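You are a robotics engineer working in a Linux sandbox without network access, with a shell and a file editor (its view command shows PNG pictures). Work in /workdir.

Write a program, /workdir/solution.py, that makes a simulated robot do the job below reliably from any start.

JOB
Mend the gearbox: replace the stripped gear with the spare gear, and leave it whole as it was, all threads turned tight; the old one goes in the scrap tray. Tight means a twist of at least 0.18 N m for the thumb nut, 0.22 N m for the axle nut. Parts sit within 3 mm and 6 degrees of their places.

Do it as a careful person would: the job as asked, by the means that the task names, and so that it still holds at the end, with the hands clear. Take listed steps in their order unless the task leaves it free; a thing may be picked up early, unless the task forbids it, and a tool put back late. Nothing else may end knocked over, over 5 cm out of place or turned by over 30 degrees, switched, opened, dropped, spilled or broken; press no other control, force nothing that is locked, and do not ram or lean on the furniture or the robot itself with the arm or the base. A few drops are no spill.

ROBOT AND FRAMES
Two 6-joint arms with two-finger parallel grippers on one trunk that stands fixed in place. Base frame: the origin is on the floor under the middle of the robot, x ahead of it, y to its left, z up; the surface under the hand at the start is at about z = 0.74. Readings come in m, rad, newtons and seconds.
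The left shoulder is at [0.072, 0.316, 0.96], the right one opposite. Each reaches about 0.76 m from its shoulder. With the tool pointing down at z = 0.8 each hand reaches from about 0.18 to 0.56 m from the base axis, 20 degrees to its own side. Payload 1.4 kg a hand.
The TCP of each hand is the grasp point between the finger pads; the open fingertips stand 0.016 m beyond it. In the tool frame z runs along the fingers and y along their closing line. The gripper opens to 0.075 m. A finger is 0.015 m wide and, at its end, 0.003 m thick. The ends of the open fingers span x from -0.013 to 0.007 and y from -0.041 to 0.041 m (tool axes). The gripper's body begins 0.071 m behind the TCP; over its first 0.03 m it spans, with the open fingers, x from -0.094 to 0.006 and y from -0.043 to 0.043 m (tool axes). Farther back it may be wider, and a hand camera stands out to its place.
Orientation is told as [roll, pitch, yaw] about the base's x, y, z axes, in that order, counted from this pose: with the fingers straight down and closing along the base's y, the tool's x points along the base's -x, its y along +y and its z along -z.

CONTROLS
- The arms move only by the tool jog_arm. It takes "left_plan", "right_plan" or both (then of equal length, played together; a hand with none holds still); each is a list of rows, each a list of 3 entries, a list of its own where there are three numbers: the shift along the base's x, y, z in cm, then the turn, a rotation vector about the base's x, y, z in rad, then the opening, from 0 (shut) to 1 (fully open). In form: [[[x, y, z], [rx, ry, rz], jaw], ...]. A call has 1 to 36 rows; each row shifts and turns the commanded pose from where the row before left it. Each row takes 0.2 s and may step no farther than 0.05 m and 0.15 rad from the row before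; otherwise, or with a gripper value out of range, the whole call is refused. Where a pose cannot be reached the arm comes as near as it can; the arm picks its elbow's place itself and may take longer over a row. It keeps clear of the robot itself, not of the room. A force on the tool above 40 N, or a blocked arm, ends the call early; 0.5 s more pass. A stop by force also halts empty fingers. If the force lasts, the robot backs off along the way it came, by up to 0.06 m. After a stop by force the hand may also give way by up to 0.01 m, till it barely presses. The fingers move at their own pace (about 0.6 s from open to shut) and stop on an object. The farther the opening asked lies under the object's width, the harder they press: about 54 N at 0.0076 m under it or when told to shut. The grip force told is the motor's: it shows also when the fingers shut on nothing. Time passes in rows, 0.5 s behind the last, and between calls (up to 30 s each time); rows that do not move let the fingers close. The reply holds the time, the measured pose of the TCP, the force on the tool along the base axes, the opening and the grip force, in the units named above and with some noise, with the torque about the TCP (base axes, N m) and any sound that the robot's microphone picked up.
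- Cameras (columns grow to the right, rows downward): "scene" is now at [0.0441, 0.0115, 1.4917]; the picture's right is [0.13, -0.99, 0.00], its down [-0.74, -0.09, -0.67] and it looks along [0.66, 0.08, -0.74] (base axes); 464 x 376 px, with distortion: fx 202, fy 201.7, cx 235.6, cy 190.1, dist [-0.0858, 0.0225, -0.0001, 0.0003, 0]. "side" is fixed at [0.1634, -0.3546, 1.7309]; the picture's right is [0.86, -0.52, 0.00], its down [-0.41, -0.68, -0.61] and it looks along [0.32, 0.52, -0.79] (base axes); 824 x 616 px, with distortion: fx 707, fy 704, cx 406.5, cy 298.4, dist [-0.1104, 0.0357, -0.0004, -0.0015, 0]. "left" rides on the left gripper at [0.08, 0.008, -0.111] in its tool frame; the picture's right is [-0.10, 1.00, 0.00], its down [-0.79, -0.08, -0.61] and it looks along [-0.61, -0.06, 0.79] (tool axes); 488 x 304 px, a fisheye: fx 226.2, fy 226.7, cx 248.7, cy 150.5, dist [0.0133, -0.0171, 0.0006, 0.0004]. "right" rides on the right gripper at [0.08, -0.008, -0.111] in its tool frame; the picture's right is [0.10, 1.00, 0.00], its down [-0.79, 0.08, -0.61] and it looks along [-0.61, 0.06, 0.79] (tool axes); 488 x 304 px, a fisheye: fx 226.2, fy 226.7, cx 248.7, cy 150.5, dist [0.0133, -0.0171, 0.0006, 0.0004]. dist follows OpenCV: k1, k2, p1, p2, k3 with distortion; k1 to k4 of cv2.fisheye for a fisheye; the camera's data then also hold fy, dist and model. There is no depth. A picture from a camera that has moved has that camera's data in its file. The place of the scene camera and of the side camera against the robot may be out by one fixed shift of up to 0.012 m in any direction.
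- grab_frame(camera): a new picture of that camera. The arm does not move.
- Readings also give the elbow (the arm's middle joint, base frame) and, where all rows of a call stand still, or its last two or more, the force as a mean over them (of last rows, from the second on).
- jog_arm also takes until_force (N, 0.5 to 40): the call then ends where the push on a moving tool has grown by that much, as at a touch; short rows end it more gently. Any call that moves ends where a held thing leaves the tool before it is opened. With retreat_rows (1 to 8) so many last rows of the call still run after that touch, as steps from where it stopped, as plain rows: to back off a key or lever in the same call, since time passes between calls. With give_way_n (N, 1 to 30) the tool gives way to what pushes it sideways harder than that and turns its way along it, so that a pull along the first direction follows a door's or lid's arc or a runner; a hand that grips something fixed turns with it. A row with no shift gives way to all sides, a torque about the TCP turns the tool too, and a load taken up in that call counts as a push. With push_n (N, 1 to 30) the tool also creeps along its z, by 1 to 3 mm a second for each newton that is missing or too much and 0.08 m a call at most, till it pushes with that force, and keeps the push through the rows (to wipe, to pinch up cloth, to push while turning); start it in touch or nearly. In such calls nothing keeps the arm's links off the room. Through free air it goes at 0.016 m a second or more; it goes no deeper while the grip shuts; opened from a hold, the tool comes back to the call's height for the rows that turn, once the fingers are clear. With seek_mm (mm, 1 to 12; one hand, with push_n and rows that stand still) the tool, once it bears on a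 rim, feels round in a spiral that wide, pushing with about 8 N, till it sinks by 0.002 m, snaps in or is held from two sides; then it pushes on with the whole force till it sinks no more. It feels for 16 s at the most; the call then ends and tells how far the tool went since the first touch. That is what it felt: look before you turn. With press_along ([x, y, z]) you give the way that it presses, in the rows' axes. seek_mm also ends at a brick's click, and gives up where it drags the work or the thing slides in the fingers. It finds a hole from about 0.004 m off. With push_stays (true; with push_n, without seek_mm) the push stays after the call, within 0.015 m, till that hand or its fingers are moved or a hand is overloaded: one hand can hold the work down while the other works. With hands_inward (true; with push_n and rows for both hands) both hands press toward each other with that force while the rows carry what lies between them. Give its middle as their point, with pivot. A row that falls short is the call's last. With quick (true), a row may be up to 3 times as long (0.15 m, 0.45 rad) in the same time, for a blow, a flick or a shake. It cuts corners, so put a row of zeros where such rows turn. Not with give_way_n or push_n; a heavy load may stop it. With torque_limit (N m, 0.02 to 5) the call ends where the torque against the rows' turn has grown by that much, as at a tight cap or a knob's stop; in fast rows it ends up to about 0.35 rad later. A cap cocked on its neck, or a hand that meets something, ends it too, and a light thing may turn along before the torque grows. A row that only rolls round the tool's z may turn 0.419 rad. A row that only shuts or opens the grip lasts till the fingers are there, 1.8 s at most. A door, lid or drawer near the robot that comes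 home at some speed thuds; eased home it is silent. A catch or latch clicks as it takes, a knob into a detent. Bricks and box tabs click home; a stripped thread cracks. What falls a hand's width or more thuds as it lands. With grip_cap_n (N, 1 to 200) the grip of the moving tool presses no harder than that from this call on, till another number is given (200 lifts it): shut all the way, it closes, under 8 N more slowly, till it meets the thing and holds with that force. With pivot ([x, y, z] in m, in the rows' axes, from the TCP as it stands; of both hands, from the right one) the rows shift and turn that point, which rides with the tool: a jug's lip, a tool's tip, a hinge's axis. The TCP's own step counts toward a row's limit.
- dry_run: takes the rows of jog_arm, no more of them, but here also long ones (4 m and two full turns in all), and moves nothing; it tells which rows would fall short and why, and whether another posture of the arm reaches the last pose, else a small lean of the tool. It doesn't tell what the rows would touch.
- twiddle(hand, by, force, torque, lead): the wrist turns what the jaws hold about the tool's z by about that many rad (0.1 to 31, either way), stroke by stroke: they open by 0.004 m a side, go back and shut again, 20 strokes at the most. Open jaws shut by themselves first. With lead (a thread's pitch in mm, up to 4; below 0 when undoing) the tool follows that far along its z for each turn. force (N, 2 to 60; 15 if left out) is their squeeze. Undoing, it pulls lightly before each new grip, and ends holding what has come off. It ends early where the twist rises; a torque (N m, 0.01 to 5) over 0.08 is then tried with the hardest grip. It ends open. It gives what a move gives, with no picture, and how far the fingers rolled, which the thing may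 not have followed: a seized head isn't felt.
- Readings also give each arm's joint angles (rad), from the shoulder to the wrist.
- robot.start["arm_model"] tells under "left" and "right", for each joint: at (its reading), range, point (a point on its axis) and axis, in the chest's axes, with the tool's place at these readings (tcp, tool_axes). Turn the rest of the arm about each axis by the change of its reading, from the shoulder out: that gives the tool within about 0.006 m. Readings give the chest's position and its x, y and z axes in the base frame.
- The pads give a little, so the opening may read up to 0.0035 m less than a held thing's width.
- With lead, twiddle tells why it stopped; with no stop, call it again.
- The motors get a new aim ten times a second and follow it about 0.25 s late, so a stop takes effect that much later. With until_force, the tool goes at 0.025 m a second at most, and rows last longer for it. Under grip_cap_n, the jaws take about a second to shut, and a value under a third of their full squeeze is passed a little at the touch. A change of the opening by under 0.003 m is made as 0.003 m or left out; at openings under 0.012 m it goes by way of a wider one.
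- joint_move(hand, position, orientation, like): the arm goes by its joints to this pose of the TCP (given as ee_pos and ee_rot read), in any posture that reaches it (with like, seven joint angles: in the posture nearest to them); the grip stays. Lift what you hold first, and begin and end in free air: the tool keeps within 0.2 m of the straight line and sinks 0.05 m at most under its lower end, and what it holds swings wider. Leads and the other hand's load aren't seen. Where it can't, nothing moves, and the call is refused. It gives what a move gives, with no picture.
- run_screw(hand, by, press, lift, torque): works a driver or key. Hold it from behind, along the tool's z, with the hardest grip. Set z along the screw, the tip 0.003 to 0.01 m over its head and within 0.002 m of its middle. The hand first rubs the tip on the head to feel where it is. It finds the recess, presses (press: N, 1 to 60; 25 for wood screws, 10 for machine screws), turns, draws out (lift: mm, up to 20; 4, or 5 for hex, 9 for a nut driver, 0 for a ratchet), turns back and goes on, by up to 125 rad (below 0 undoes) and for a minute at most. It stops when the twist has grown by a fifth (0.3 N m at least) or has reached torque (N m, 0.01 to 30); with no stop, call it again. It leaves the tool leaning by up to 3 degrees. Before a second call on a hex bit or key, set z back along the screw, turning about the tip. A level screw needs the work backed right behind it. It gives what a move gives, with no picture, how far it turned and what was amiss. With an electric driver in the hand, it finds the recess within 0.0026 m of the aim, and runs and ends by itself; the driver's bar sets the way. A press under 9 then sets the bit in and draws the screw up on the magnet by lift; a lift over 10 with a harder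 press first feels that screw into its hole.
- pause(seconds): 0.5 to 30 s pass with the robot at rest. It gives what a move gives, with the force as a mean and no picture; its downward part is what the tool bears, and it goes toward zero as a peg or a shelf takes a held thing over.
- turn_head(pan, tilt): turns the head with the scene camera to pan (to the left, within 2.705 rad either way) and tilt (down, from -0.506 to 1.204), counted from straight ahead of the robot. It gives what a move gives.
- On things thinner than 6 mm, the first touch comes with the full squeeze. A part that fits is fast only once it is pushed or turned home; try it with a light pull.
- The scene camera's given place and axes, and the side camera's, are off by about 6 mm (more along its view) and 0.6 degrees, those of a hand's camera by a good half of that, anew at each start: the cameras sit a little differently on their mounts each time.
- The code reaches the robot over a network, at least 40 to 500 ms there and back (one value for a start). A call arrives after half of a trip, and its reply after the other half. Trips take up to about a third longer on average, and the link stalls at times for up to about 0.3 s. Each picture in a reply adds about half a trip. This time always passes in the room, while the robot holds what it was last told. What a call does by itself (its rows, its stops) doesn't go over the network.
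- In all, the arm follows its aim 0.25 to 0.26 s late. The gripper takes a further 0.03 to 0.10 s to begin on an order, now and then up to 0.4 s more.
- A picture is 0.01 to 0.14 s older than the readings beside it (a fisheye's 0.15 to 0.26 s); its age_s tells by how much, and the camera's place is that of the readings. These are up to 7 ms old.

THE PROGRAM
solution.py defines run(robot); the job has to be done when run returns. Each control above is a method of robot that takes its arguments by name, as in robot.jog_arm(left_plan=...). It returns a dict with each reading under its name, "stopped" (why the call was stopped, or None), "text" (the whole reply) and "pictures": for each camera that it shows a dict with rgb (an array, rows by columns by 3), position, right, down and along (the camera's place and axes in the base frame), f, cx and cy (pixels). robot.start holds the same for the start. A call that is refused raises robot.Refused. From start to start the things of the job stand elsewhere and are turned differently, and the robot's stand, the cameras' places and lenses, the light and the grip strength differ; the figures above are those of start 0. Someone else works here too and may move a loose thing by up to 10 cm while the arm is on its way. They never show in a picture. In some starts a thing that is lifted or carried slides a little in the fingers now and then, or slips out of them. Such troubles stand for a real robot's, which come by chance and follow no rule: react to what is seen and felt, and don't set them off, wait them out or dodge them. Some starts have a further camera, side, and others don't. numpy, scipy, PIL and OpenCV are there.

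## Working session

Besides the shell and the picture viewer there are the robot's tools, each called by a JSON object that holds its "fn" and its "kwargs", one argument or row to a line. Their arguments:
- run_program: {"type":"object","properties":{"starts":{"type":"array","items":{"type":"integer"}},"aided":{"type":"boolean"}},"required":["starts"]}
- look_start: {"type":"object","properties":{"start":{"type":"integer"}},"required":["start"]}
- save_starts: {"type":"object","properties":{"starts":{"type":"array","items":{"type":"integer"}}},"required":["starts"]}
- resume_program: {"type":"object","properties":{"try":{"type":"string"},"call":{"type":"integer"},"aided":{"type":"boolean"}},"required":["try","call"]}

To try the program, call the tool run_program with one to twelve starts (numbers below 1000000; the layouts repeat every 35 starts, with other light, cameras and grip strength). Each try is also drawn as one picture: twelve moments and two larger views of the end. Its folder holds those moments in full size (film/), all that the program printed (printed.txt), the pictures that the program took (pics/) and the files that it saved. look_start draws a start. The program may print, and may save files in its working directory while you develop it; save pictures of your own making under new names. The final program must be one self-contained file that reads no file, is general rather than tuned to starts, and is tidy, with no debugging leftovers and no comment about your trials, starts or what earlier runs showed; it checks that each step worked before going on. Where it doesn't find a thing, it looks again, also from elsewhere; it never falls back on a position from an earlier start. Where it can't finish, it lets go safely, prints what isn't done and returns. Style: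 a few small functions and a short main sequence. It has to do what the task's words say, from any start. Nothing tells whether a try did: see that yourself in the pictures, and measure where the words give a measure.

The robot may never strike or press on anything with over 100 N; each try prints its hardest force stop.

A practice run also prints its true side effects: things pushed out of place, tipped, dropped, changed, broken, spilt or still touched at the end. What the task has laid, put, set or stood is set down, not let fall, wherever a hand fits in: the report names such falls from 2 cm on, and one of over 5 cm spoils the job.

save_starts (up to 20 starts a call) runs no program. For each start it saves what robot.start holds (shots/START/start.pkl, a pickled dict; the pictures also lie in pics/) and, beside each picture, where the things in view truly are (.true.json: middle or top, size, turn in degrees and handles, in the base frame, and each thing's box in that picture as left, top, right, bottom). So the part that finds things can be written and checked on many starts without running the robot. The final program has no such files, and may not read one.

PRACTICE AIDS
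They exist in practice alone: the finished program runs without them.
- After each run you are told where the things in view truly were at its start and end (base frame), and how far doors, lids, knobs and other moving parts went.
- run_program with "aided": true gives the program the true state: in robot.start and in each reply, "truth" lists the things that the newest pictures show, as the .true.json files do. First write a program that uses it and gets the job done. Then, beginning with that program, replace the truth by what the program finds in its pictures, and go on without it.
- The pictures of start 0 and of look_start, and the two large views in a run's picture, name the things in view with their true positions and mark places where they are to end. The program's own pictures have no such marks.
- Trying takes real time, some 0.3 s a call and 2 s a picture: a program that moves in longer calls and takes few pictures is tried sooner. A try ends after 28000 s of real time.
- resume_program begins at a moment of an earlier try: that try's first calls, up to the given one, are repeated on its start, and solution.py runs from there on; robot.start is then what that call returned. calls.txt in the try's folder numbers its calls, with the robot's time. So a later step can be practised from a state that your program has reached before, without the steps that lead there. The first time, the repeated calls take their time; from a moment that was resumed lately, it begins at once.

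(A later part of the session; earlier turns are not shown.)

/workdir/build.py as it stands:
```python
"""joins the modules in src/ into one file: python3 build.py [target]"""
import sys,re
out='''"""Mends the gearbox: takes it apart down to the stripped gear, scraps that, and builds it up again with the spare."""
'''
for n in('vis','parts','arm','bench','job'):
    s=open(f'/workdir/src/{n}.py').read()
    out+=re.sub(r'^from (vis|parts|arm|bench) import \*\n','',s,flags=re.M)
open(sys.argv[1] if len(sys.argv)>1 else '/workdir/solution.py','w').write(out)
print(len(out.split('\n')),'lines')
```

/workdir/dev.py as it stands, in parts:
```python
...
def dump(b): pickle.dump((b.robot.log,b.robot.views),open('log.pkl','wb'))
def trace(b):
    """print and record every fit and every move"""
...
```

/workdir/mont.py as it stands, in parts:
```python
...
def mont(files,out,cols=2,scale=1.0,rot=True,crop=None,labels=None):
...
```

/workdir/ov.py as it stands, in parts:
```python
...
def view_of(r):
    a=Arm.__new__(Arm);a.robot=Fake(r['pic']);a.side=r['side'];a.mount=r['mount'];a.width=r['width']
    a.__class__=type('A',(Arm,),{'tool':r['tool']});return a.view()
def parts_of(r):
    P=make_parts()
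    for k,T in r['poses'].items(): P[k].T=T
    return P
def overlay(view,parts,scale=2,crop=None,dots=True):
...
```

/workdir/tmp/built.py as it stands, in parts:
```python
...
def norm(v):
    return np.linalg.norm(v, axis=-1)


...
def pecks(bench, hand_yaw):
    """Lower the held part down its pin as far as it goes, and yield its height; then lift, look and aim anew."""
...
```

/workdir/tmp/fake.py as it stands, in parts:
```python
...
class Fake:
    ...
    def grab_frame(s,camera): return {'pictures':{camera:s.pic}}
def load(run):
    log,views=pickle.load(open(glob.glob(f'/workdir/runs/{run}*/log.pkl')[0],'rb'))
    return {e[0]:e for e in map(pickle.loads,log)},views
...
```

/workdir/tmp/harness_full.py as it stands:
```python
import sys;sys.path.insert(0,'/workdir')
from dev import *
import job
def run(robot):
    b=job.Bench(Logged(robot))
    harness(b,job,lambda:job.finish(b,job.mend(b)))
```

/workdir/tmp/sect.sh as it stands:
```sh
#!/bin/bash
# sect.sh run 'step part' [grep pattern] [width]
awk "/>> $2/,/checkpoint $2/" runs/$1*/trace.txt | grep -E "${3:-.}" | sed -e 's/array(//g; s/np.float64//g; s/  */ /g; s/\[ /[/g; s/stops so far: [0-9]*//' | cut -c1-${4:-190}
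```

View /workdir/tmp/a.png

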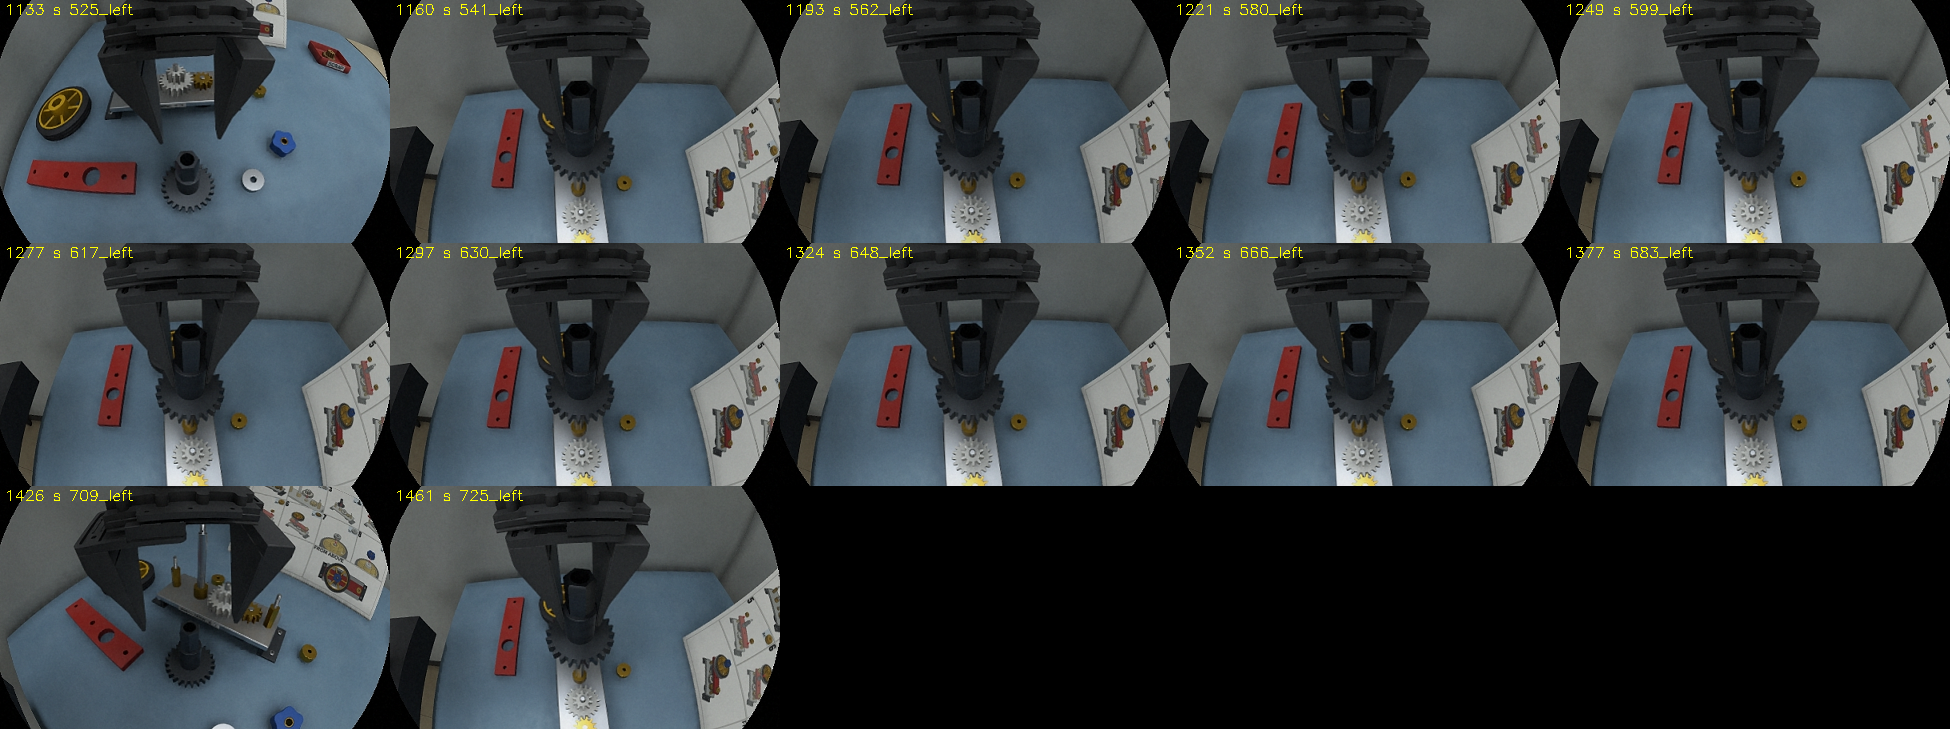

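```bash
cd /workdir; cp tmp/harness_full.py solution.py
```

```text
(no output)
```

{"fn": "run_program", "kwargs": {
  "starts": [175,176],
  "aided": true
}}

```text
start 175: the program ran to its end; ended at 2615 s after 1082 calls; force stops 0; side effects: none; picture: runs/043_start175/film.png
truly, at the start (base frame, m): spare gear middle [0.614, 0.213, 0.754], turned -5.0 degrees; output gear middle [0.507, 0.35, 0.827], turned -90.0 degrees; drive wheel middle [0.507, 0.35, 0.854], turned -90.0 degrees; bearing bridge middle [0.507, 0.317, 0.809], turned -90.0 degrees; spacer middle [0.507, 0.35, 0.877], turned -90.0 degrees; thumb nut middle [0.507, 0.237, 0.821], turned -90.0 degrees; axle nut middle [0.507, 0.35, 0.891], turned -90.0 degrees; stripped gear middle [0.507, 0.307, 0.786], turned -90.0 degrees; scrap tray top [0.54, -0.203, 0.744], turned -88.0 degrees; scrap tray middle [0.54, -0.203, 0.754], turned -88.0 degrees
truly, at the end (base frame, m): spare gear middle [0.507, 0.307, 0.786], turned -54.0 degrees; output gear middle [0.507, 0.35, 0.827], turned -88.0 degrees; drive wheel middle [0.507, 0.35, 0.854], turned -26.0 degrees; bearing bridge middle [0.507, 0.318, 0.809], turned -90.0 degrees; spacer middle [0.507, 0.35, 0.877], turned -91.0 degrees; thumb nut middle [0.507, 0.237, 0.821], turned -107.0 degrees; axle nut middle [0.507, 0.35, 0.891], turned -127.0 degrees; stripped gear middle [0.542, -0.203, 0.758], turned -124.0 degrees; scrap tray top [0.54, -0.203, 0.744], turned -88.0 degrees; scrap tray middle [0.54, -0.203, 0.754], turned -88.0 degrees
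Trouble: the near thumb nut left the fingers.

start 176: the program ran to its end; ended at 2374 s after 998 calls; force stops 0; side effects: none; picture: runs/043_start176/film.png
truly, at the start (base frame, m): spare gear middle [0.388, 0.234, 0.754], turned -78.0 degrees; output gear middle [0.457, 0.35, 0.827], turned -90.0 degrees; drive wheel middle [0.457, 0.35, 0.854], turned -90.0 degrees; bearing bridge middle [0.457, 0.317, 0.809], turned -90.0 degrees; spacer middle [0.457, 0.35, 0.877], turned -90.0 degrees; thumb nut middle [0.457, 0.237, 0.821], turned -90.0 degrees; axle nut middle [0.457, 0.35, 0.891], turned -90.0 degrees; stripped gear middle [0.457, 0.307, 0.786], turned -90.0 degrees; scrap tray top [0.618, -0.167, 0.744], turned -106.0 degrees; scrap tray middle [0.618, -0.167, 0.754], turned -106.0 degrees
truly, at the end (base frame, m): spare gear middle [0.457, 0.307, 0.786], turned -127.0 degrees; output gear middle [0.457, 0.35, 0.827], turned -90.0 degrees; drive wheel middle [0.458, 0.35, 0.854], turned -89.0 degrees; bearing bridge middle [0.458, 0.318, 0.809], turned -90.0 degrees; spacer middle [0.457, 0.35, 0.877], turned -90.0 degrees; thumb nut middle [0.457, 0.237, 0.821], turned -96.0 degrees; axle nut middle [0.457, 0.35, 0.891], turned -80.0 degrees; stripped gear middle [0.617, -0.167, 0.758], turned -174.0 degrees; scrap tray top [0.618, -0.167, 0.744], turned -106.0 degrees; scrap tray middle [0.618, -0.167, 0.754], turned -106.0 degrees
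Trouble: the near thumb nut left the fingers.
```

```bash
cd /workdir; python3 build.py; cmp solution.py attic/solution_042.py && echo same
cat > tmp/npecks.py <<'E'
import glob,re,sys,collections
D=collections.defaultdict(list)
for f in sorted(g for r in sys.argv[1:] for g in glob.glob(f'/workdir/runs/{r}_start*/trace.txt')):
    part=None;n=0
    for l in open(f):
        if l.startswith('>> put_on'): part=l[10:].strip();n=-1
        if part and l.startswith('   hold'): n+=1
        if part and l.startswith(('checkpoint','Trouble')):
            D[part].append('%s%s'%(n,'!' if l[0]=='T' else '')+('(%s)'%f.split('/')[-2].replace('_start','_')[1:] if n>5 else ''));part=None
for k,v in D.items(): print(k,':',*v)
E
python3 tmp/npecks.py 034 040 041 043
```

```text
1897 lines
same
spare gear : 3 -1! 3 1 3 3 1 3 3 3 3 1 3 3 1 2 2 4 4 3 2 4 3 3 3 3 1 3 3 1 3 3 3 3 1 3 2 3 1
output gear : 2 5 1 1 2 1 11(34_126) 5 1 1 2 2 1 26!(40_145) 1 1 1 1 2 1 3 1 1 2 4 2 1 2 1 2 10(41_161) 2 1 4 3 1 7(41_167) 1 1
bridge : 4 3 1 1 2 1 4 1! -1! -1! -1! -1! -1! 1 1 4 2 3 2 3 1 1 1 3 1 7(40_152) 3 2 3 2 3 1 2 1 1 4 7(41_163) 1 3 3 2 1 3
far thumb nut : 1 2 1 2 1 5 1 3 2 1 11(34_131) 1 1 1 1 2 1 1 1 1 1 1 3 1 1 2 1 2 1 1 1 10(41_164) 1 -1! -1! -1! -1! -1! -1! 3 1 1
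near thumb nut : 1 1 1 2 1 3 1 1 1 1 2 1 1 1 1 1 1 1 1 4 1 2 1 2 1 1 1 1 -1! 3 1 2 2 1 1 -1! 5 4
wheel : -1! 2 1 1 1 1 1 11!(34_126) 3 2 1 1 1 4 -1! 1 1 1 1 -1! 1 1 1 1 1 1 2 1 2 1 1 1 9(41_161) 1 1 1 2 4 1 3
spacer : 1 1 5 1 1 1 2 1 1 2 13(34_131) 3 1 1 1 9(40_148) 2 1 1 1 1 1 1 1 1 1 1 1 5 3 1 1 1 1 1 2
axle nut : 1 1 1 1 1 1 3 1 1 1 1 1 1 1 1 2 2 1 1 1 1 1 1 1 1 1 1 2 3 1 1 1 1 1 1 3
```

```bash
cd /workdir; for r in 041_start161 041_start167 034_start126; do echo == $r; tmp/sect.sh $r 'put_on output gear' 'hold|move l off' 150 | cut -c1-135 | head -44; done
```

```text
== 041_start161
 hold output gear 138/0.67 [-0.9 -0.1 42.8] [0.1 -2.6] off [-1.2 -3.7 121.5 7.4 -8.8 -1041.2] -60 [([456., 346., 948.]), -150.0, 1)]
 hold output gear 137/0.68 [-0.8 -0.1 42.8] [-1.2 -1.1] off [2. 1.4 108.2 3.5 -8.7 -1047.4] -60 [([459., 351., 934.]), -150.0, 1)]
 hold output gear 138/0.72 [-0.8 -0.1 42.8] [-2.4 -1.6] off [1.8 1.3 88.5 0.5 -7.6 -1041.2] -60 [([459., 351., 915.]), -150.0, 0)]
 hold output gear 138/0.72 [-0.9 -0.2 42.8] [-1.8 0.4] off [1.5 1.5 90.1 3.3 -5.6 -1043.7] -60 [([459., 352., 916.]), -150.0, 0)]
 hold output gear 138/0.72 [-0.9 -0.1 42.8] [-0.9 -1.2] off [1.3 0.4 87.6 -1.4 -2. -1041.5] -60 [([459., 351., 914.]), -150.0, 0)]
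 hold output gear 138/0.71 [-0.9 -0.1 42.8] [-2.5 -0.6] off [2.2 0.6 87.6 -2.5 -5.5 -1047.8] -60 [([459., 351., 914.]), -150.0, 0)]
 hold output gear 139/0.72 [-0.9 -0.2 42.8] [-1.5 -0.6] off [0.5 2.2 86.8 -3.9 -2.2 -1041.4] -60 [([458., 352., 912.]), -149.0, 0)]
 hold output gear 139/0.71 [-0.9 -0.1 42.8] [-1.4 -2.4] off [2.2 -0.6 87.8 -5.1 3. -1045.4] -60 [([460., 350., 914.]), -150.0, 0)]
 hold output gear 140/0.73 [-0.9 -0.2 42.8] [-2.5 -1.5] off [1.8 0.9 92.4 2.2 -11. -1050. ] -60 [([459., 351., 918.]), -150.0, 0)]
 hold output gear 138/0.71 [-1. -0.1 42.8] [-0. -1.1] off [1. 1.6 86.4 -2.5 6.2 -1043.5] -60 [([459., 352., 912.]), -150.0, 0)]
 hold output gear 138/0.71 [-1. -0.1 42.8] [-0.9 -2. ] off [2. -0. 87.4 -1.1 -4.1 -1033. ] -59 [([459., 350., 913.]), -149.0, 0)]
== 041_start167
 hold output gear 143/0.63 [0.2 -0.3 42.6] [-6.4 -1.1] off [-2.5 6.4 122.3 -3.8 -42.6 7.6] 1 [([503., 256., 949.]), -90.0, 3)]
 hold output gear 143/0.68 [0.2 -0.4 42.6] [-6.7 -1.3] off [-3.6 1.3 108.7 1.5 -9.1 4.2] 1 [([503., 251., 935.]), -90.0, 1)]
 hold output gear 144/0.69 [0.2 -0.3 42.6] [-5.9 -2.3] off [-0.5 0.3 94. -0.1 -0. -0.3] 1 [([507., 250., 921.]), -90.0, 0)]
 hold output gear 143/0.68 [0.3 -0.3 42.6] [-7.5 -2.3] off [-0.5 0.3 92.5 -1. 1.3 2.5] 1 [([506., 250., 919.]), -90.0, 0)]
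 hold output gear 146/0.69 [0.2 -0.3 42.6] [-6.4 -1.7] off [-1.9 -0. 88.7 -0. 4.7 -0.1] 1 [([505., 250., 915.]), -90.0, 0)]
 hold output gear 146/0.68 [0.3 -0.3 42.6] [-7.6 -1.8] off [-1.6 -0.2 86. -2.7 4.7 -6.7] 1 [([505., 250., 912.]), -90.0, 0)]
 hold output gear 146/0.67 [0.3 -0.3 42.6] [-9. -2.4] off [-0. 0.1 82.1 -3.4 -1.5 4.2] 1 [([507., 250., 909.]), -90.0, 0)]
 hold output gear 147/0.68 [0.3 -0.3 42.6] [-8.6 -3.3] off [0.3 -0.3 78.4 -3.3 1.3 3.5] 1 [([507., 250., 905.]), -90.0, 0)]
== 034_start126
 hold output gear 145/0.72 [0.4 0. 42.5] [5.9 -5.1] off [-2. -4. 121.9 4.4 -9.3 -5.3] 0 [([455., 346., 947.]), -90.0, 1)]
 hold output gear 147/0.72 [0.5 0. 42.5] [5.7 -2.9] off [3.2 0.3 110.6 3.3 -12.7 -4.8] 0 [([460., 350., 936.]), -90.0, 1)]
 hold output gear 145/0.72 [0.4 0. 42.5] [5.9 -6. ] off [0.5 0.3 88.1 -6.6 5. 5.3] 0 [([458., 351., 913.]), -90.0, 1)]
 hold output gear 143/0.72 [0.7 0.1 42.5] [-26.2 -4.4] off [2.1 -0.1 89.3 -29.8 -13.2 106.8] 6 [([459., 351., 913.]), -84.0, 1)]
 hold output gear 146/0.69 [0.3 0.1 42.5] [8.6 -6.3] off [1.1 0. 88.3 35.6 -5.6 -100.4] -6 [([459., 350., 913.]), -96.0, 1)]
 hold output gear 140/0.70 [0.7 0.1 42.5] [-24.5 -6.2] off [2.2 -0.2 89.8 -35.5 -6.1 -0.2] 0 [([459., 350., 914.]), -90.0, 1)]
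 hold output gear 146/0.70 [0.2 0.1 42.5] [10. -3.5] off [1.2 -0.5 92. 39.5 -9. 1.2] 0 [([458., 349., 917.]), -90.0, 2)]
 hold output gear 141/0.71 [0.6 0.1 42.5] [-24.5 -8.2] off [2.4 -0.7 91.3 -34.5 -3. -0.2] 0 [([459., 350., 916.]), -90.0, 1)]
 hold output gear 145/0.72 [0.2 0.1 42.5] [8.3 -2.9] off [0.7 1. 90.7 30.7 -4. 3.7] 0 [([458., 351., 915.]), -90.0, 1)]
 hold output gear 146/0.72 [0.2 0. 42.5] [6.4 -5.9] off [2. -1.7 88.7 -2.8 -0.6 265.4] 15 [([459., 349., 913.]), -75.0, 1)]
 hold output gear 145/0.71 [0.2 0. 42.5] [9.2 -2.7] off [0. 1.7 88.8 -0.7 -4.4 -256.1] -14 [([457., 352., 914.]), -105.0, 1)]
 hold output gear 140/0.72 [0.3 0. 42.5] [2.5 -9.6] off [-1.4 -1.4 89.2 -6.6 11. -523. ] -30 [([457., 349., 915.]), -120.0, 1)]
```

```bash
cd /workdir; tmp/sect.sh 041_start161 'put_on output gear' 'hold|move l  off|nudge' 150 | sed -e 's/output gear [0-9/.]* \[[^]]*\] \[[^]]*\]//' | cut -c1-125 | head -70
```

```text
603 t1411 move l off [-1.1 -0.5 122.7 -4.9 6.2 -1040.3] miss [-0.8 -0.5 -1.7] F [-3.3 -1.1 -2.9] w 24.6 
604 t1412 move l off [3.2 -0.3 122.5 8.6 -6.9 -1046.1] miss [2.8 -0.5 2.1] F [4.6 0.6 0.2] w 24.6 
 hold  off [-1.2 -3.7 121.5 7.4 -8.8 -1041.2] -60 [([456., 346., 948.]), -150.0, 1)]
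607 t1417 move l off [1.8 2.4 107.5 5.4 -7.1 -1046.2] miss [1.4 2.3 -0.9] F [-0.8 -0.6 -0.6] w 24.6 
 hold  off [2. 1.4 108.2 3.5 -8.7 -1047.4] -60 [([459., 351., 934.]), -150.0, 1)]
609 t1420 nudge [-2. -1.4] off [0.4 0.1 108.6 -1.5 -4.4 -1049.5]
610 t1422 move l off [2.1 0.1 95.8 4.7 -7.3 -1044.4] miss [1.7 0.1 1.2] F [0.5 -0.9 0.1] w 24.6 
611 t1424 move l off [1.6 -0.2 84.9 3.8 -6.9 -1044.9] miss [1.2 -0.2 3.1] F [-1.8 -0.6 3.6] w 24.6 
612 t1427 move l off [1.8 -0.2 84.3 4.4 -7.7 -1045.5] miss [1.4 -0.2 13.4] F [1.2 1.4 11.5] w 24.6 
613 t1429 move l off [-0.4 -0.6 91.2 -1.8 -1.9 -1045.7] miss [-0.4 -0.5 -1.1] F [-1.8 -0.2 -2.2] w 24.6 
614 t1430 move l off [1.8 1.9 88.5 1.6 -5.3 -1040.9] miss [1.6 1.1 0.1] F [0.6 -0.2 -0.3] w 24.6 
 hold  off [1.8 1.3 88.5 0.5 -7.6 -1041.2] -60 [([459., 351., 915.]), -150.0, 0)]
616 t1433 nudge [-1.8 -0.4] off [-1. 0.2 88.8 -6.6 0.1 -1042.7]
617 t1435 nudge [1. 0.7] off [1.8 0.9 88.5 2.1 -6.8 -1043.1]
618 t1437 move l off [2.2 0.6 84.6 3.2 -9. -1043.5] miss [1.8 -0.2 10.1] F [2.9 0.5 10.2] w 24.6 
619 t1439 move l off [-0.3 0.2 93.2 -0.9 -1.6 -1044.2] miss [-0.3 -0.6 0.7] F [-0.5 0.4 -2.6] w 24.6 
620 t1441 move l off [1.9 0.2 89.8 0.6 -4.9 -1045.1] miss [1.7 0.2 1.2] F [-0.7 -0.7 -0.6] w 24.6 
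 hold  off [1.5 1.5 90.1 3.3 -5.6 -1043.7] -60 [([459., 352., 916.]), -150.0, 0)]
622 t1444 nudge [-1.5 -1.5] off [-0.4 0.6 90.7 -3.5 -2.4 -1043.4]
623 t1445 nudge [0.4 -0.6] off [0.4 0.3 90.7 -3.9 -6.1 -1042.4]
624 t1448 move l off [2. 0.3 84.8 3.1 -7. -1046.5] miss [1.7 0.3 8. ] F [0.7 1.4 8.4] w 24.6 
625 t1449 move l off [-0.6 -0.3 91.8 -3.1 -2.3 -1040.5] miss [-0.6 -0.1 -0.9] F [-0.4 0.9 -2.5] w 24.6 
626 t1451 move l off [1.1 -0.6 87.8 -1.5 -2.8 -1043.6] miss [1.1 0.5 -0.9] F [-0.8 0.4 -0.9] w 24.6 
 hold  off [1.3 0.4 87.6 -1.4 -2. -1041.5] -60 [([459., 351., 914.]), -150.0, 0)]
628 t1453 nudge [-1.3 -1.3] off [-0.5 -0.5 88. -7.7 1.7 -1041.2]
629 t1455 nudge [0.5 -0.4] off [-0.2 0.2 88. -7.6 0.2 -1040.7]
630 t1457 move l off [2.5 0. 84.7 3.3 -6.4 -1042. ] miss [2.2 0.9 10.7] F [2.1 2.4 11.5] w 24.6 
631 t1459 move l off [-0.8 -0.3 91.5 -5.2 0.6 -1042.1] miss [-0.7 0.7 -1.2] F [-1.4 -1.4 -3.5] w 24.6 
632 t1461 move l off [2. 3.2 87.4 1.2 -4. -1044.7] miss [1.9 1.5 -1.2] F [-0.5 -0.5 0.5] w 24.6 
 hold  off [2.2 0.6 87.6 -2.5 -5.5 -1047.8] -60 [([459., 351., 914.]), -150.0, 0)]
634 t1464 nudge [-2.2 1.2] off [-0.3 0.3 87.7 -5.9 1.9 -1047.3]
635 t1465 nudge [0.3 1.5] off [1.9 0.8 87.7 0.6 -2.4 -1047.8]
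636 t1468 move l off [1.9 1.6 84.5 -6.3 -8.1 -1041.8] miss [1.7 0.2 10.8] F [2.6 1.3 11.5] w 24.6 
637 t1470 move l off [0.4 -1. 93.1 -7.5 -2.1 -1047.8] miss [0.5 -2.4 0.6] F [-0.4 0.8 -2.7] w 24.6 
638 t1471 move l off [1.1 0.6 88.1 -3.1 -3.8 -1041.6] miss [1.9 0.8 -0.4] F [3.4 1.7 -0.6] w 24.6 
 hold  off [0.5 2.2 86.8 -3.9 -2.2 -1041.4] -60 [([458., 352., 912.]), -149.0, 0)]
640 t1474 nudge [-1.4 -2.2] off [-2.6 0.9 85.7 -14.5 4.6 -1041.4]
641 t1475 nudge [1.7 -0.9] off [0.1 0.9 85.7 -9.6 -3.5 -1041.5]
642 t1478 move l off [1.4 0.8 84.2 4.4 -11.6 -1040. ] miss [1.8 0.9 12.5] F [2.1 2.6 9.7] w 24.6 
643 t1480 move l off [-1.6 -2.2 89.2 -2.5 -1.1 -1049.1] miss [-0.7 -2.1 -3. ] F [-2.1 -0.1 -2.8] w 24.6 
644 t1481 move l off [1. 0.6 86.7 -7.1 2.3 -1043.7] miss [0.3 0.8 -1.5] F [-4.4 -0.7 -3. ] w 24.6 
 hold  off [2.2 -0.6 87.8 -5.1 3. -1045.4] -60 [([460., 350., 914.]), -150.0, 0)]
646 t1484 nudge [-1.3 0.6] off [0.3 -1. 87.8 -6.7 11. -1047. ]
647 t1486 nudge [0.6 1. ] off [2. -0.5 87.7 -3.6 6.3 -1046.5]
648 t1488 move l off [3.3 -0.8 86.7 9.7 -20.9 -1044.1] miss [1.4 -0.7 13. ] F [2.3 0.9 4.1] w 24.6 
649 t1490 move l off [0.1 -0.9 93.8 -2.3 2.7 -1045.1] miss [-0.6 -0.9 -0.9] F [-3.6 -1.3 -3.3] w 24.6 
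650 t1492 move l off [3.3 1.2 93.2 5.1 -10.8 -1048.8] miss [3.7 0.4 2.5] F [4. 1.2 -0.5] w 24.6 
 hold  off [1.8 0.9 92.4 2.2 -11. -1050. ] -60 [([459., 351., 918.]), -150.0, 0)]
652 t1494 nudge [-2.7 -0. ] off [-1.2 0.4 91.3 -3.1 -1.1 -1049.6]
653 t1497 move l off [0.7 0.9 84.3 -0.6 -4.3 -1046.6] miss [1.4 0.1 7. ] F [1. -0.1 8.5] w 24.6 
654 t1499 move l off [-1.1 0. 91.6 -2.5 3.6 -1041.6] miss [0. -0.9 -0.6] F [0.1 0.3 -1.9] w 24.6 
655 t1500 move l off [-0. 0.2 85.4 -6.5 6.2 -1047. ] miss [-0.6 -0.6 -2.9] F [-1.7 -0.5 -0.6] w 24.6 
 hold  off [1. 1.6 86.4 -2.5 6.2 -1043.5] -60 [([459., 352., 912.]), -150.0, 0)]
657 t1503 nudge [-0.1 -0.7] off [0.9 0. 86.5 -5.3 6.3 -1044.3]
658 t1505 nudge [0. 0.9] off [1.1 1.1 86.6 -1.1 7.5 -1045.1]
659 t1507 move l off [1.7 1.3 85.8 -2.8 -16.2 -1036.7] miss [0.3 0.8 13.2] F [1.4 1.3 9. ] w 24.6 
660 t1509 move l off [1. -0.8 92. -4.2 3. -1046. ] miss [0.3 -1.7 -1.8] F [-4.1 -0.5 -1.5] w 24.6 
661 t1510 move l off [3. -1. 88.7 0.2 -5.1 -1033.7] miss [2.8 0.9 -1.1] F [3.6 2.2 -0.8] w 24.6 
 hold  off [2. -0. 87.4 -1.1 -4.1 -1033. ] -59 [([459., 350., 913.]), -149.0, 0)]
663 t1513 nudge [-2. -1.8] off [-2.1 -1.3 86.2 -13.3 6.5 -1033.9]
664 t1515 nudge [2.1 -0.5] off [-0.7 -1.3 86.2 -11.2 1.8 -1033.8]
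665 t1517 move l off [-0.7 -0.5 70.3 0.8 9.8 -1047.9] miss [-0.4 1.1 -1.9] F [0.6 0.2 -0.1] w 24.6 
666 t1520 move l off [-0.9 -0.7 56.3 -3.1 9.7 -1040.2] miss [-0.5 1.1 0. ] F [0. 0.7 1. ] w 24.6 
667 t1522 move l off [-1.2 -0.2 41.1 -2. 8.4 -1049.8] miss [-0.9 1.5 -1.2] F [-0.6 0. 0.1] w 24.6 
668 t1525 move l off [-1.5 -1.4 30.4 -4.4 12.6 -1045.8] miss [-0.9 0.3 3.2] F [-0.8 1.8 1.4] w 24.6 
669 t1527 move l off [-1.6 -0.4 16.6 -1.6 7.4 -1044.7] miss [-1.3 1.3 0.2] F [-0.7 0.6 1.7] w 24.6 
670 t1530 move l off [-1.3 -1.3 4.6 -2.7 9.6 -1045.5] miss [-0.9 0.4 2. ] F [-2.3 1.3 1.7] w 24.6 
671 t1532 move l off [-1.6 -0.8 -1. -2.6 8.3 -1044.6] miss [-1.2 1. 3. ] F [-1. 1.3 4.9] w 24.6 
```

```bash
cd /workdir; awk '$2>1150 && $2<1215' runs/042_start176/calls.txt | tr '\n' ';' | cut -c1-1400; echo; cat tmp/harness_audit.py | head -12
cat > tmp/treplay.py <<'E'
"""treplay.py try t0 t1: where the unaided pictures show the held output gear against the axle"""
from fake import *
import os,json
d='/workdir/runs/'+sys.argv[1];t0,t1=map(int,sys.argv[2:4])
times=[float(l.split()[1]) for l in open(d+'/calls.txt') if 'grab_frame' in l]
files=sorted((f for f in glob.glob(d+'/pics/*.png') if int(os.path.basename(f).split('_')[0])>0),key=lambda f:int(os.path.basename(f).split('_')[0]))
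for t,f in zip(times,files):
    if t0<=t<=t1:
        j=json.load(open(f[:-4]+'.json'));print(t,os.path.basename(f),np.array(j['position'])*1e3,np.array(j['along'])*1e3)
E
cd tmp; python3 treplay.py 042_start176 1150 1470 | cut -c1-100 | awk 'NR%2==1'
```

```text
483 1150.1 s jog_arm;484 1155.5 s jog_arm;485 1157.1 s jog_arm;486 1157.9 s joint_move;487 1158.0 s grab_frame;488 1160.6 s jog_arm;489 1160.7 s grab_frame;490 1162.8 s jog_arm;491 1164.1 s jog_arm;492 1166.5 s jog_arm;493 1168.9 s jog_arm;494 1171.3 s jog_arm;495 1173.1 s jog_arm;496 1174.7 s jog_arm;497 1174.8 s grab_frame;498 1176.8 s jog_arm;499 1178.2 s jog_arm;500 1180.6 s jog_arm;501 1182.4 s jog_arm;502 1184.0 s jog_arm;503 1184.1 s grab_frame;504 1186.1 s jog_arm;505 1187.5 s jog_arm;506 1189.9 s jog_arm;507 1191.7 s jog_arm;508 1193.3 s jog_arm;509 1193.4 s grab_frame;510 1195.4 s jog_arm;511 1196.8 s jog_arm;512 1199.2 s jog_arm;513 1201.0 s jog_arm;514 1202.6 s jog_arm;515 1202.7 s grab_frame;516 1204.7 s jog_arm;517 1206.1 s jog_arm;518 1208.5 s jog_arm;519 1210.3 s jog_arm;520 1211.7 s jog_arm;521 1211.8 s grab_frame;522 1214.2 s jog_arm;

import sys;sys.path.insert(0,'/workdir')
from dev import *
import job, pickle
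def measure(b,part):
    arm=b.left;first,last=part.span
    job.approach(b,part,first+0.2)
    print(part.name,'truth',truth(b,part.name))
    arm.grip(0,grip_cap_n=200)
    start,out=arm.reading,[]
    for a in np.arange(0.03,1.0,0.03):
        arm.play([job.twist(np.r_[0,0,0,0,0,a],part.T[:3,3])@start]*3)
        out.append((np.degrees(job.wrapped(job.yaw_of(arm.reading)-job.yaw_of(start))),-arm.torque[2]))
1158.0 539_left.png [ 448.4  268.3 1062.2] [  52.8  607.8 -792.4]
1174.8 549_left.png [ 452.7  268.6 1026.4] [  40.8  619.4 -784. ]
1193.4 562_left.png [ 452.1  267.4 1029.2] [  53.9  618.2 -784.2]
1211.8 574_left.png [ 452.2  267.4 1027. ] [  48.5  620.2 -783. ]
1230.9 586_left.png [ 451.8  268.8 1026.8] [  51.2  618.3 -784.2]
1249.4 599_left.png [ 453.1  266.3 1027.5] [  46.2  620.8 -782.5]
1268.1 611_left.png [ 451.7  268.1 1026.1] [  47.9  618.4 -784.4]
1283.8 621_left.png [ 452.7  267.  1025.2] [  47.9  622.7 -781. ]
1297.9 630_left.png [ 452.1  267.9 1028.2] [  52.9  622.7 -780.7]
1316.4 643_left.png [ 452.   269.3 1026.3] [  46.7  622.6 -781.1]
1333.7 654_left.png [ 453.7  266.1 1023.9] [  47.1  622.1 -781.5]
1352.2 666_left.png [ 452.6  268.6 1024.7] [  47.4  623.6 -780.3]
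1367.9 676_left.png [ 451.5  269.5 1026.4] [  55.9  621.  -781.7]
1386.3 689_left.png [ 453.   266.3 1025.6] [  48.6  622.5 -781.1]
1426.1 709_left.png [268.9 238.3 951.8] [ 587.2  416.2 -694.3]
1444.0 716_left.png [278.7 285.5 953.9] [ 603.   110.8 -789.9]
1464.1 727_left.png [ 450.7  267.3 1047.3] [  56.6  620.6 -782.2]
```

```bash
cd /workdir; cat > tmp/harness_peek.py <<'E'
def run(robot):
    print({k:v for k,v in robot.start.items() if k in('left_ee_pos','left_ee_rot','left_wrist_force','left_torque','left_width')})
    r=robot.grab_frame(camera='left')
    print([t for t in r['truth'] if t['name'] in('output gear','spare gear')])
E
cp tmp/harness_peek.py solution.py
```

```text
(no output)
```

{"fn": "resume_program", "kwargs": {
  "try": "042_start176",
  "call": 500,
  "aided": true
}}

```text
start 176: the program ran to its end; ended at 1181 s after 1 calls; force stops 0; side effects: drive output is still touched; picture: runs/044_start176/film.png
truly, at the start (base frame, m): spare gear middle [0.388, 0.234, 0.754], turned -78.0 degrees; output gear middle [0.457, 0.35, 0.827], turned -90.0 degrees; drive wheel middle [0.457, 0.35, 0.854], turned -90.0 degrees; bearing bridge middle [0.457, 0.317, 0.809], turned -90.0 degrees; spacer middle [0.457, 0.35, 0.877], turned -90.0 degrees; thumb nut middle [0.457, 0.237, 0.821], turned -90.0 degrees; axle nut middle [0.457, 0.35, 0.891], turned -90.0 degrees; stripped gear middle [0.457, 0.307, 0.786], turned -90.0 degrees; scrap tray top [0.618, -0.167, 0.744], turned -106.0 degrees; scrap tray middle [0.618, -0.167, 0.754], turned -106.0 degrees
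truly, at the end (base frame, m): spare gear middle [0.457, 0.307, 0.786], turned -90.0 degrees; output gear middle [0.458, 0.351, 0.912], turned -90.0 degrees; drive wheel middle [0.443, 0.523, 0.758], turned 30.0 degrees; bearing bridge middle [0.321, 0.462, 0.745], turned 89.0 degrees; spacer middle [0.301, 0.22, 0.744], turned 162.0 degrees; thumb nut middle [0.538, 0.36, 0.747], turned -42.0 degrees; thumb nut middle [0.46, 0.16, 0.747], turned -143.0 degrees; axle nut middle [0.346, 0.161, 0.749], turned 163.0 degrees; stripped gear middle [0.618, -0.166, 0.758], turned -173.0 degrees; scrap tray top [0.618, -0.167, 0.744], turned -106.0 degrees; leaflet middle [0.766, 0.191, 0.873], turned -96.0 degrees; scrap tray middle [0.618, -0.167, 0.754], turned -106.0 degrees
{'left_ee_pos': [0.4592, 0.3512, 0.9141], 'left_ee_rot': [-0.01, -0.003, 1.591], 'left_wrist_force': [2.3, 0.0, 8.5], 'left_torque': [0.07, 0.15, 0.02], 'left_width': 0.0246}
[{'name': 'spare gear', 'centre': [0.457, 0.307, 0.786], 'size': [0.054, 0.054, 0.029], 'yaw': -90.0, 'tilt': 0, 'foot_top_z': [0.772, 0.801]}, {'name': 'output gear', 'centre': [0.458, 0.351, 0.912], 'size': [0.064, 0.064, 0.078], 'yaw': -90.0, 'tilt': 1, 'foot_top_z': [0.872, 0.951]}]
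```

{"fn": "resume_program", "kwargs": {
  "try": "042_start176",
  "call": 512,
  "aided": true
}}

```text
start 176: the program ran to its end; ended at 1199 s after 1 calls; force stops 0; side effects: drive output is still touched; picture: runs/045_start176/film.png
truly, at the start (base frame, m): spare gear middle [0.388, 0.234, 0.754], turned -78.0 degrees; output gear middle [0.457, 0.35, 0.827], turned -90.0 degrees; drive wheel middle [0.457, 0.35, 0.854], turned -90.0 degrees; bearing bridge middle [0.457, 0.317, 0.809], turned -90.0 degrees; spacer middle [0.457, 0.35, 0.877], turned -90.0 degrees; thumb nut middle [0.457, 0.237, 0.821], turned -90.0 degrees; axle nut middle [0.457, 0.35, 0.891], turned -90.0 degrees; stripped gear middle [0.457, 0.307, 0.786], turned -90.0 degrees; scrap tray top [0.618, -0.167, 0.744], turned -106.0 degrees; scrap tray middle [0.618, -0.167, 0.754], turned -106.0 degrees
truly, at the end (base frame, m): spare gear middle [0.457, 0.307, 0.786], turned -90.0 degrees; output gear middle [0.458, 0.349, 0.912], turned -90.0 degrees; drive wheel middle [0.443, 0.523, 0.758], turned 30.0 degrees; bearing bridge middle [0.321, 0.462, 0.745], turned 89.0 degrees; spacer middle [0.301, 0.22, 0.744], turned 162.0 degrees; thumb nut middle [0.538, 0.36, 0.747], turned -42.0 degrees; thumb nut middle [0.46, 0.16, 0.747], turned -143.0 degrees; axle nut middle [0.346, 0.161, 0.749], turned 163.0 degrees; stripped gear middle [0.618, -0.166, 0.758], turned -173.0 degrees; scrap tray top [0.618, -0.167, 0.744], turned -106.0 degrees; leaflet middle [0.766, 0.191, 0.873], turned -96.0 degrees; scrap tray middle [0.618, -0.167, 0.754], turned -106.0 degrees
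{'left_ee_pos': [0.4594, 0.348, 0.9135], 'left_ee_rot': [-0.006, -0.003, 1.59], 'left_wrist_force': [0.9, 0.6, 9.0], 'left_torque': [0.05, 0.13, -0.05], 'left_width': 0.0246}
[{'name': 'spare gear', 'centre': [0.457, 0.307, 0.786], 'size': [0.054, 0.054, 0.029], 'yaw': -90.0, 'tilt': 0, 'foot_top_z': [0.772, 0.801]}, {'name': 'output gear', 'centre': [0.458, 0.349, 0.912], 'size': [0.064, 0.064, 0.078], 'yaw': -90.0, 'tilt': 1, 'foot_top_z': [0.872, 0.951]}]
```

```bash
cd /workdir; python3 build.py
```

```text
1897 lines
```

```bash
cd /workdir
cat > tmp/pmiss.py <<'E'
import glob,re,sys,collections,numpy as np
np.set_printoptions(precision=2,suppress=True,linewidth=200)
D=collections.defaultdict(list)
vec=lambda s:np.array([float(x) for x in s.split()])
for f in sorted(g for r in sys.argv[1:] for g in glob.glob(f'/workdir/runs/{r}_start*/trace.txt')):
    part=None
    for l in open(f):
        if l.startswith('>> put_on'): part=l[10:].strip();pecks=[]
        if not part: continue
        if l.startswith('   hold'): pecks.append([])
        m=re.search(r'move l  off \[(.*?)\] miss \[(.*?)\]',l)
        if m and pecks: pecks[-1].append((vec(m[1]),vec(m[2])))
        if l.startswith(('checkpoint','Trouble')):
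            rows=[]
            for p in pecks[1:]:
                if p:
                    o,m=min(p,key=lambda r:r[0][2]);rows.append(np.r_[o[:3],m[:2]])
            if rows: D[part].append((f.split('/')[-2],np.array(rows)))
            part=None
for k,v in D.items():
    pairs=np.array([np.r_[a[3:],b[3:]] for _,R in v for a,b in zip(R,R[1:]) if abs(a[2]-b[2])<3])
    first=np.array([R[0] for _,R in v])
    if len(pairs)>3: print('%-15s'%k,'n',len(pairs),'rms miss',np.sqrt((pairs[:,:2]**2).mean(0)),'rms change',np.sqrt(((pairs[:,2:]-pairs[:,:2])**2).mean(0)),'slope',(pairs[:,:2]*pairs[:,2:]).sum(0)/(pairs[:,:2]**2).sum(0),'first miss mean',first[:,3:].mean(0),'sd',first[:,3:].std(0))
for k in('output gear','spacer','bridge','wheel'):
    print(k)
    for n,R in D[k]:
        if len(R)>4: print(' ',n,' '.join('(%.1f %.1f h%.0f)'%tuple(r[:3]) for r in R[:13]))
E
python3 tmp/pmiss.py 034 040 041 043
```

```text
output gear     n 47 rms miss [1.29 1.16] rms change [0.95 1.7 ] slope [ 0.74 -0.03] first miss mean [0.15 0.37] sd [0.93 0.78]
bridge          n 24 rms miss [1.66 0.88] rms change [1.06 1.22] slope [0.66 0.11] first miss mean [0.31 0.17] sd [1.22 0.78]
far thumb nut   n 25 rms miss [1.22 1.03] rms change [1.37 0.91] slope [0.32 0.51] first miss mean [ 0.2  -0.13] sd [0.95 1.09]
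near thumb nut  n 5 rms miss [1.65 1.8 ] rms change [1.2 1.5] slope [0.69 0.32] first miss mean [ 0.11 -0.04] sd [0.97 1.1 ]
wheel           n 8 rms miss [2.75 0.8 ] rms change [1.01 0.98] slope [0.8  0.07] first miss mean [0.38 0.  ] sd [1.31 0.67]
spacer          n 25 rms miss [1.77 1.03] rms change [1.1  1.39] slope [0.84 0.04] first miss mean [0.2  0.26] sd [0.97 0.75]
axle nut        n 6 rms miss [1.94 0.61] rms change [0.8  0.92] slope [0.88 0.87] first miss mean [0.39 0.47] sd [0.77 0.95]
output gear
  034_start121 (1.9 0.5 h86) (1.7 0.8 h85) (-0.8 -0.1 h10) (0.4 -1.7 h12) (-0.8 -1.0 h1)
  034_start126 (2.2 1.6 h85) (2.9 0.0 h86) (2.5 -0.6 h85) (1.2 2.2 h86) (2.6 -1.5 h86) (0.8 0.4 h86) (3.2 -1.7 h88) (1.7 2.0 h86) (2.4 -1.3 h84) (2.5 1.5 h85) (0.7 1.5 h1)
  034_start127 (0.9 0.6 h84) (-1.2 -2.5 h84) (0.9 -0.7 h84) (0.6 1.0 h11) (-0.8 0.7 h0)
  040_start145 (-0.6 -0.6 h74) (-0.6 -0.2 h75) (-0.5 -1.5 h75) (-0.6 -1.4 h74) (-0.7 -0.4 h75) (-1.2 -0.7 h74) (-0.5 -1.5 h75) (-1.1 -0.2 h75) (-0.4 -0.8 h76) (-1.0 -1.3 h75) (-0.8 -1.0 h76) (-1.0 -0.9 h74) (-0.4 -1.2 h76)
  041_start161 (1.8 -0.2 h84) (2.2 0.6 h85) (2.0 0.3 h85) (2.5 0.0 h85) (1.9 1.6 h84) (1.4 0.8 h84) (3.3 -0.8 h87) (0.7 0.9 h84) (1.7 1.3 h86) (-1.6 -0.8 h-1)
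  041_start167 (2.4 0.4 h88) (2.0 0.3 h86) (0.2 -0.1 h83) (-0.1 -0.5 h80) (0.1 -0.4 h77) (0.3 0.2 h73) (-0.6 0.3 h0)
spacer
  034_start122 (-1.0 0.2 h17) (-0.9 -0.2 h16) (-0.6 -2.0 h17) (0.2 0.4 h17) (1.2 0.7 h-3)
  034_start131 (2.7 0.3 h16) (1.0 1.8 h17) (1.3 0.1 h17) (1.0 -1.4 h17) (3.3 -0.1 h16) (3.8 -1.2 h18) (0.6 0.6 h16) (2.8 -0.0 h17) (1.0 0.4 h15) (4.2 -0.9 h17) (3.2 -1.0 h17) (4.0 0.6 h16) (-0.6 0.5 h-3)
  040_start148 (-1.3 1.0 h16) (-0.4 -0.6 h17) (0.1 -0.2 h17) (-0.4 -0.2 h16) (-1.3 0.6 h17) (-0.9 0.6 h17) (1.6 -0.7 h18) (-0.7 1.6 h17) (0.5 0.5 h-2)
  041_start161 (2.5 -1.4 h21) (1.6 -0.3 h19) (3.0 1.3 h18) (2.4 -1.5 h19) (-0.1 1.3 h-1)
bridge
  040_start152 (1.4 1.1 h30) (3.0 1.1 h30) (1.7 0.3 h30) (2.2 0.8 h31) (2.1 -0.6 h31) (2.1 1.0 h31) (0.7 2.3 h-2)
  041_start163 (1.0 -1.5 h33) (1.3 1.0 h31) (0.3 -0.3 h32) (0.4 0.4 h32) (-0.6 -0.4 h29) (2.2 -1.5 h33) (-0.4 0.6 h0)
wheel
  041_start161 (3.9 -1.3 h29) (3.7 -0.7 h30) (3.6 -0.7 h30) (2.8 0.9 h30) (3.4 -1.0 h30) (3.5 -0.8 h29) (1.3 -0.4 h29) (2.7 -1.3 h28) (1.5 -0.6 h0)
```

```bash
cd /workdir/tmp; cat > thex.py <<'E'
from fake import *
import ov,dev
sys.path.insert(0,'/workdir');from mont import mont
cases=[]
for d in sorted(g for r in sys.argv[1:] for g in glob.glob(f'/workdir/runs/{r}_start*')):
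    run=d.split('/')[-1];log,views=load(run)
    held=[r for r in views if r['held']=='output gear' and r['side']=='left' and any(t['name']=='output gear' for t in r['truth'] or [])]
    over=[r for r in held if norm((r['poses']['output gear']-r['poses']['frame'])[:2,3])<.012]
    for r in held[:1]+over[:1]: cases.append((run,r))
pickle.dump(cases,open('hexcases.pkl','wb'));print(len(cases))
ims=[]
for run,r in cases[1:24:4]:
    P=ov.parts_of(r);V=ov.view_of(r)
    ims+=[ov.overlay(V,[P['output gear']],4,(195,85,300,190),dots) for dots in(False,True)]
mont(ims,'a.png',4,1)
E
python3 thex.py 034 040 041 043
```

```text
76
```

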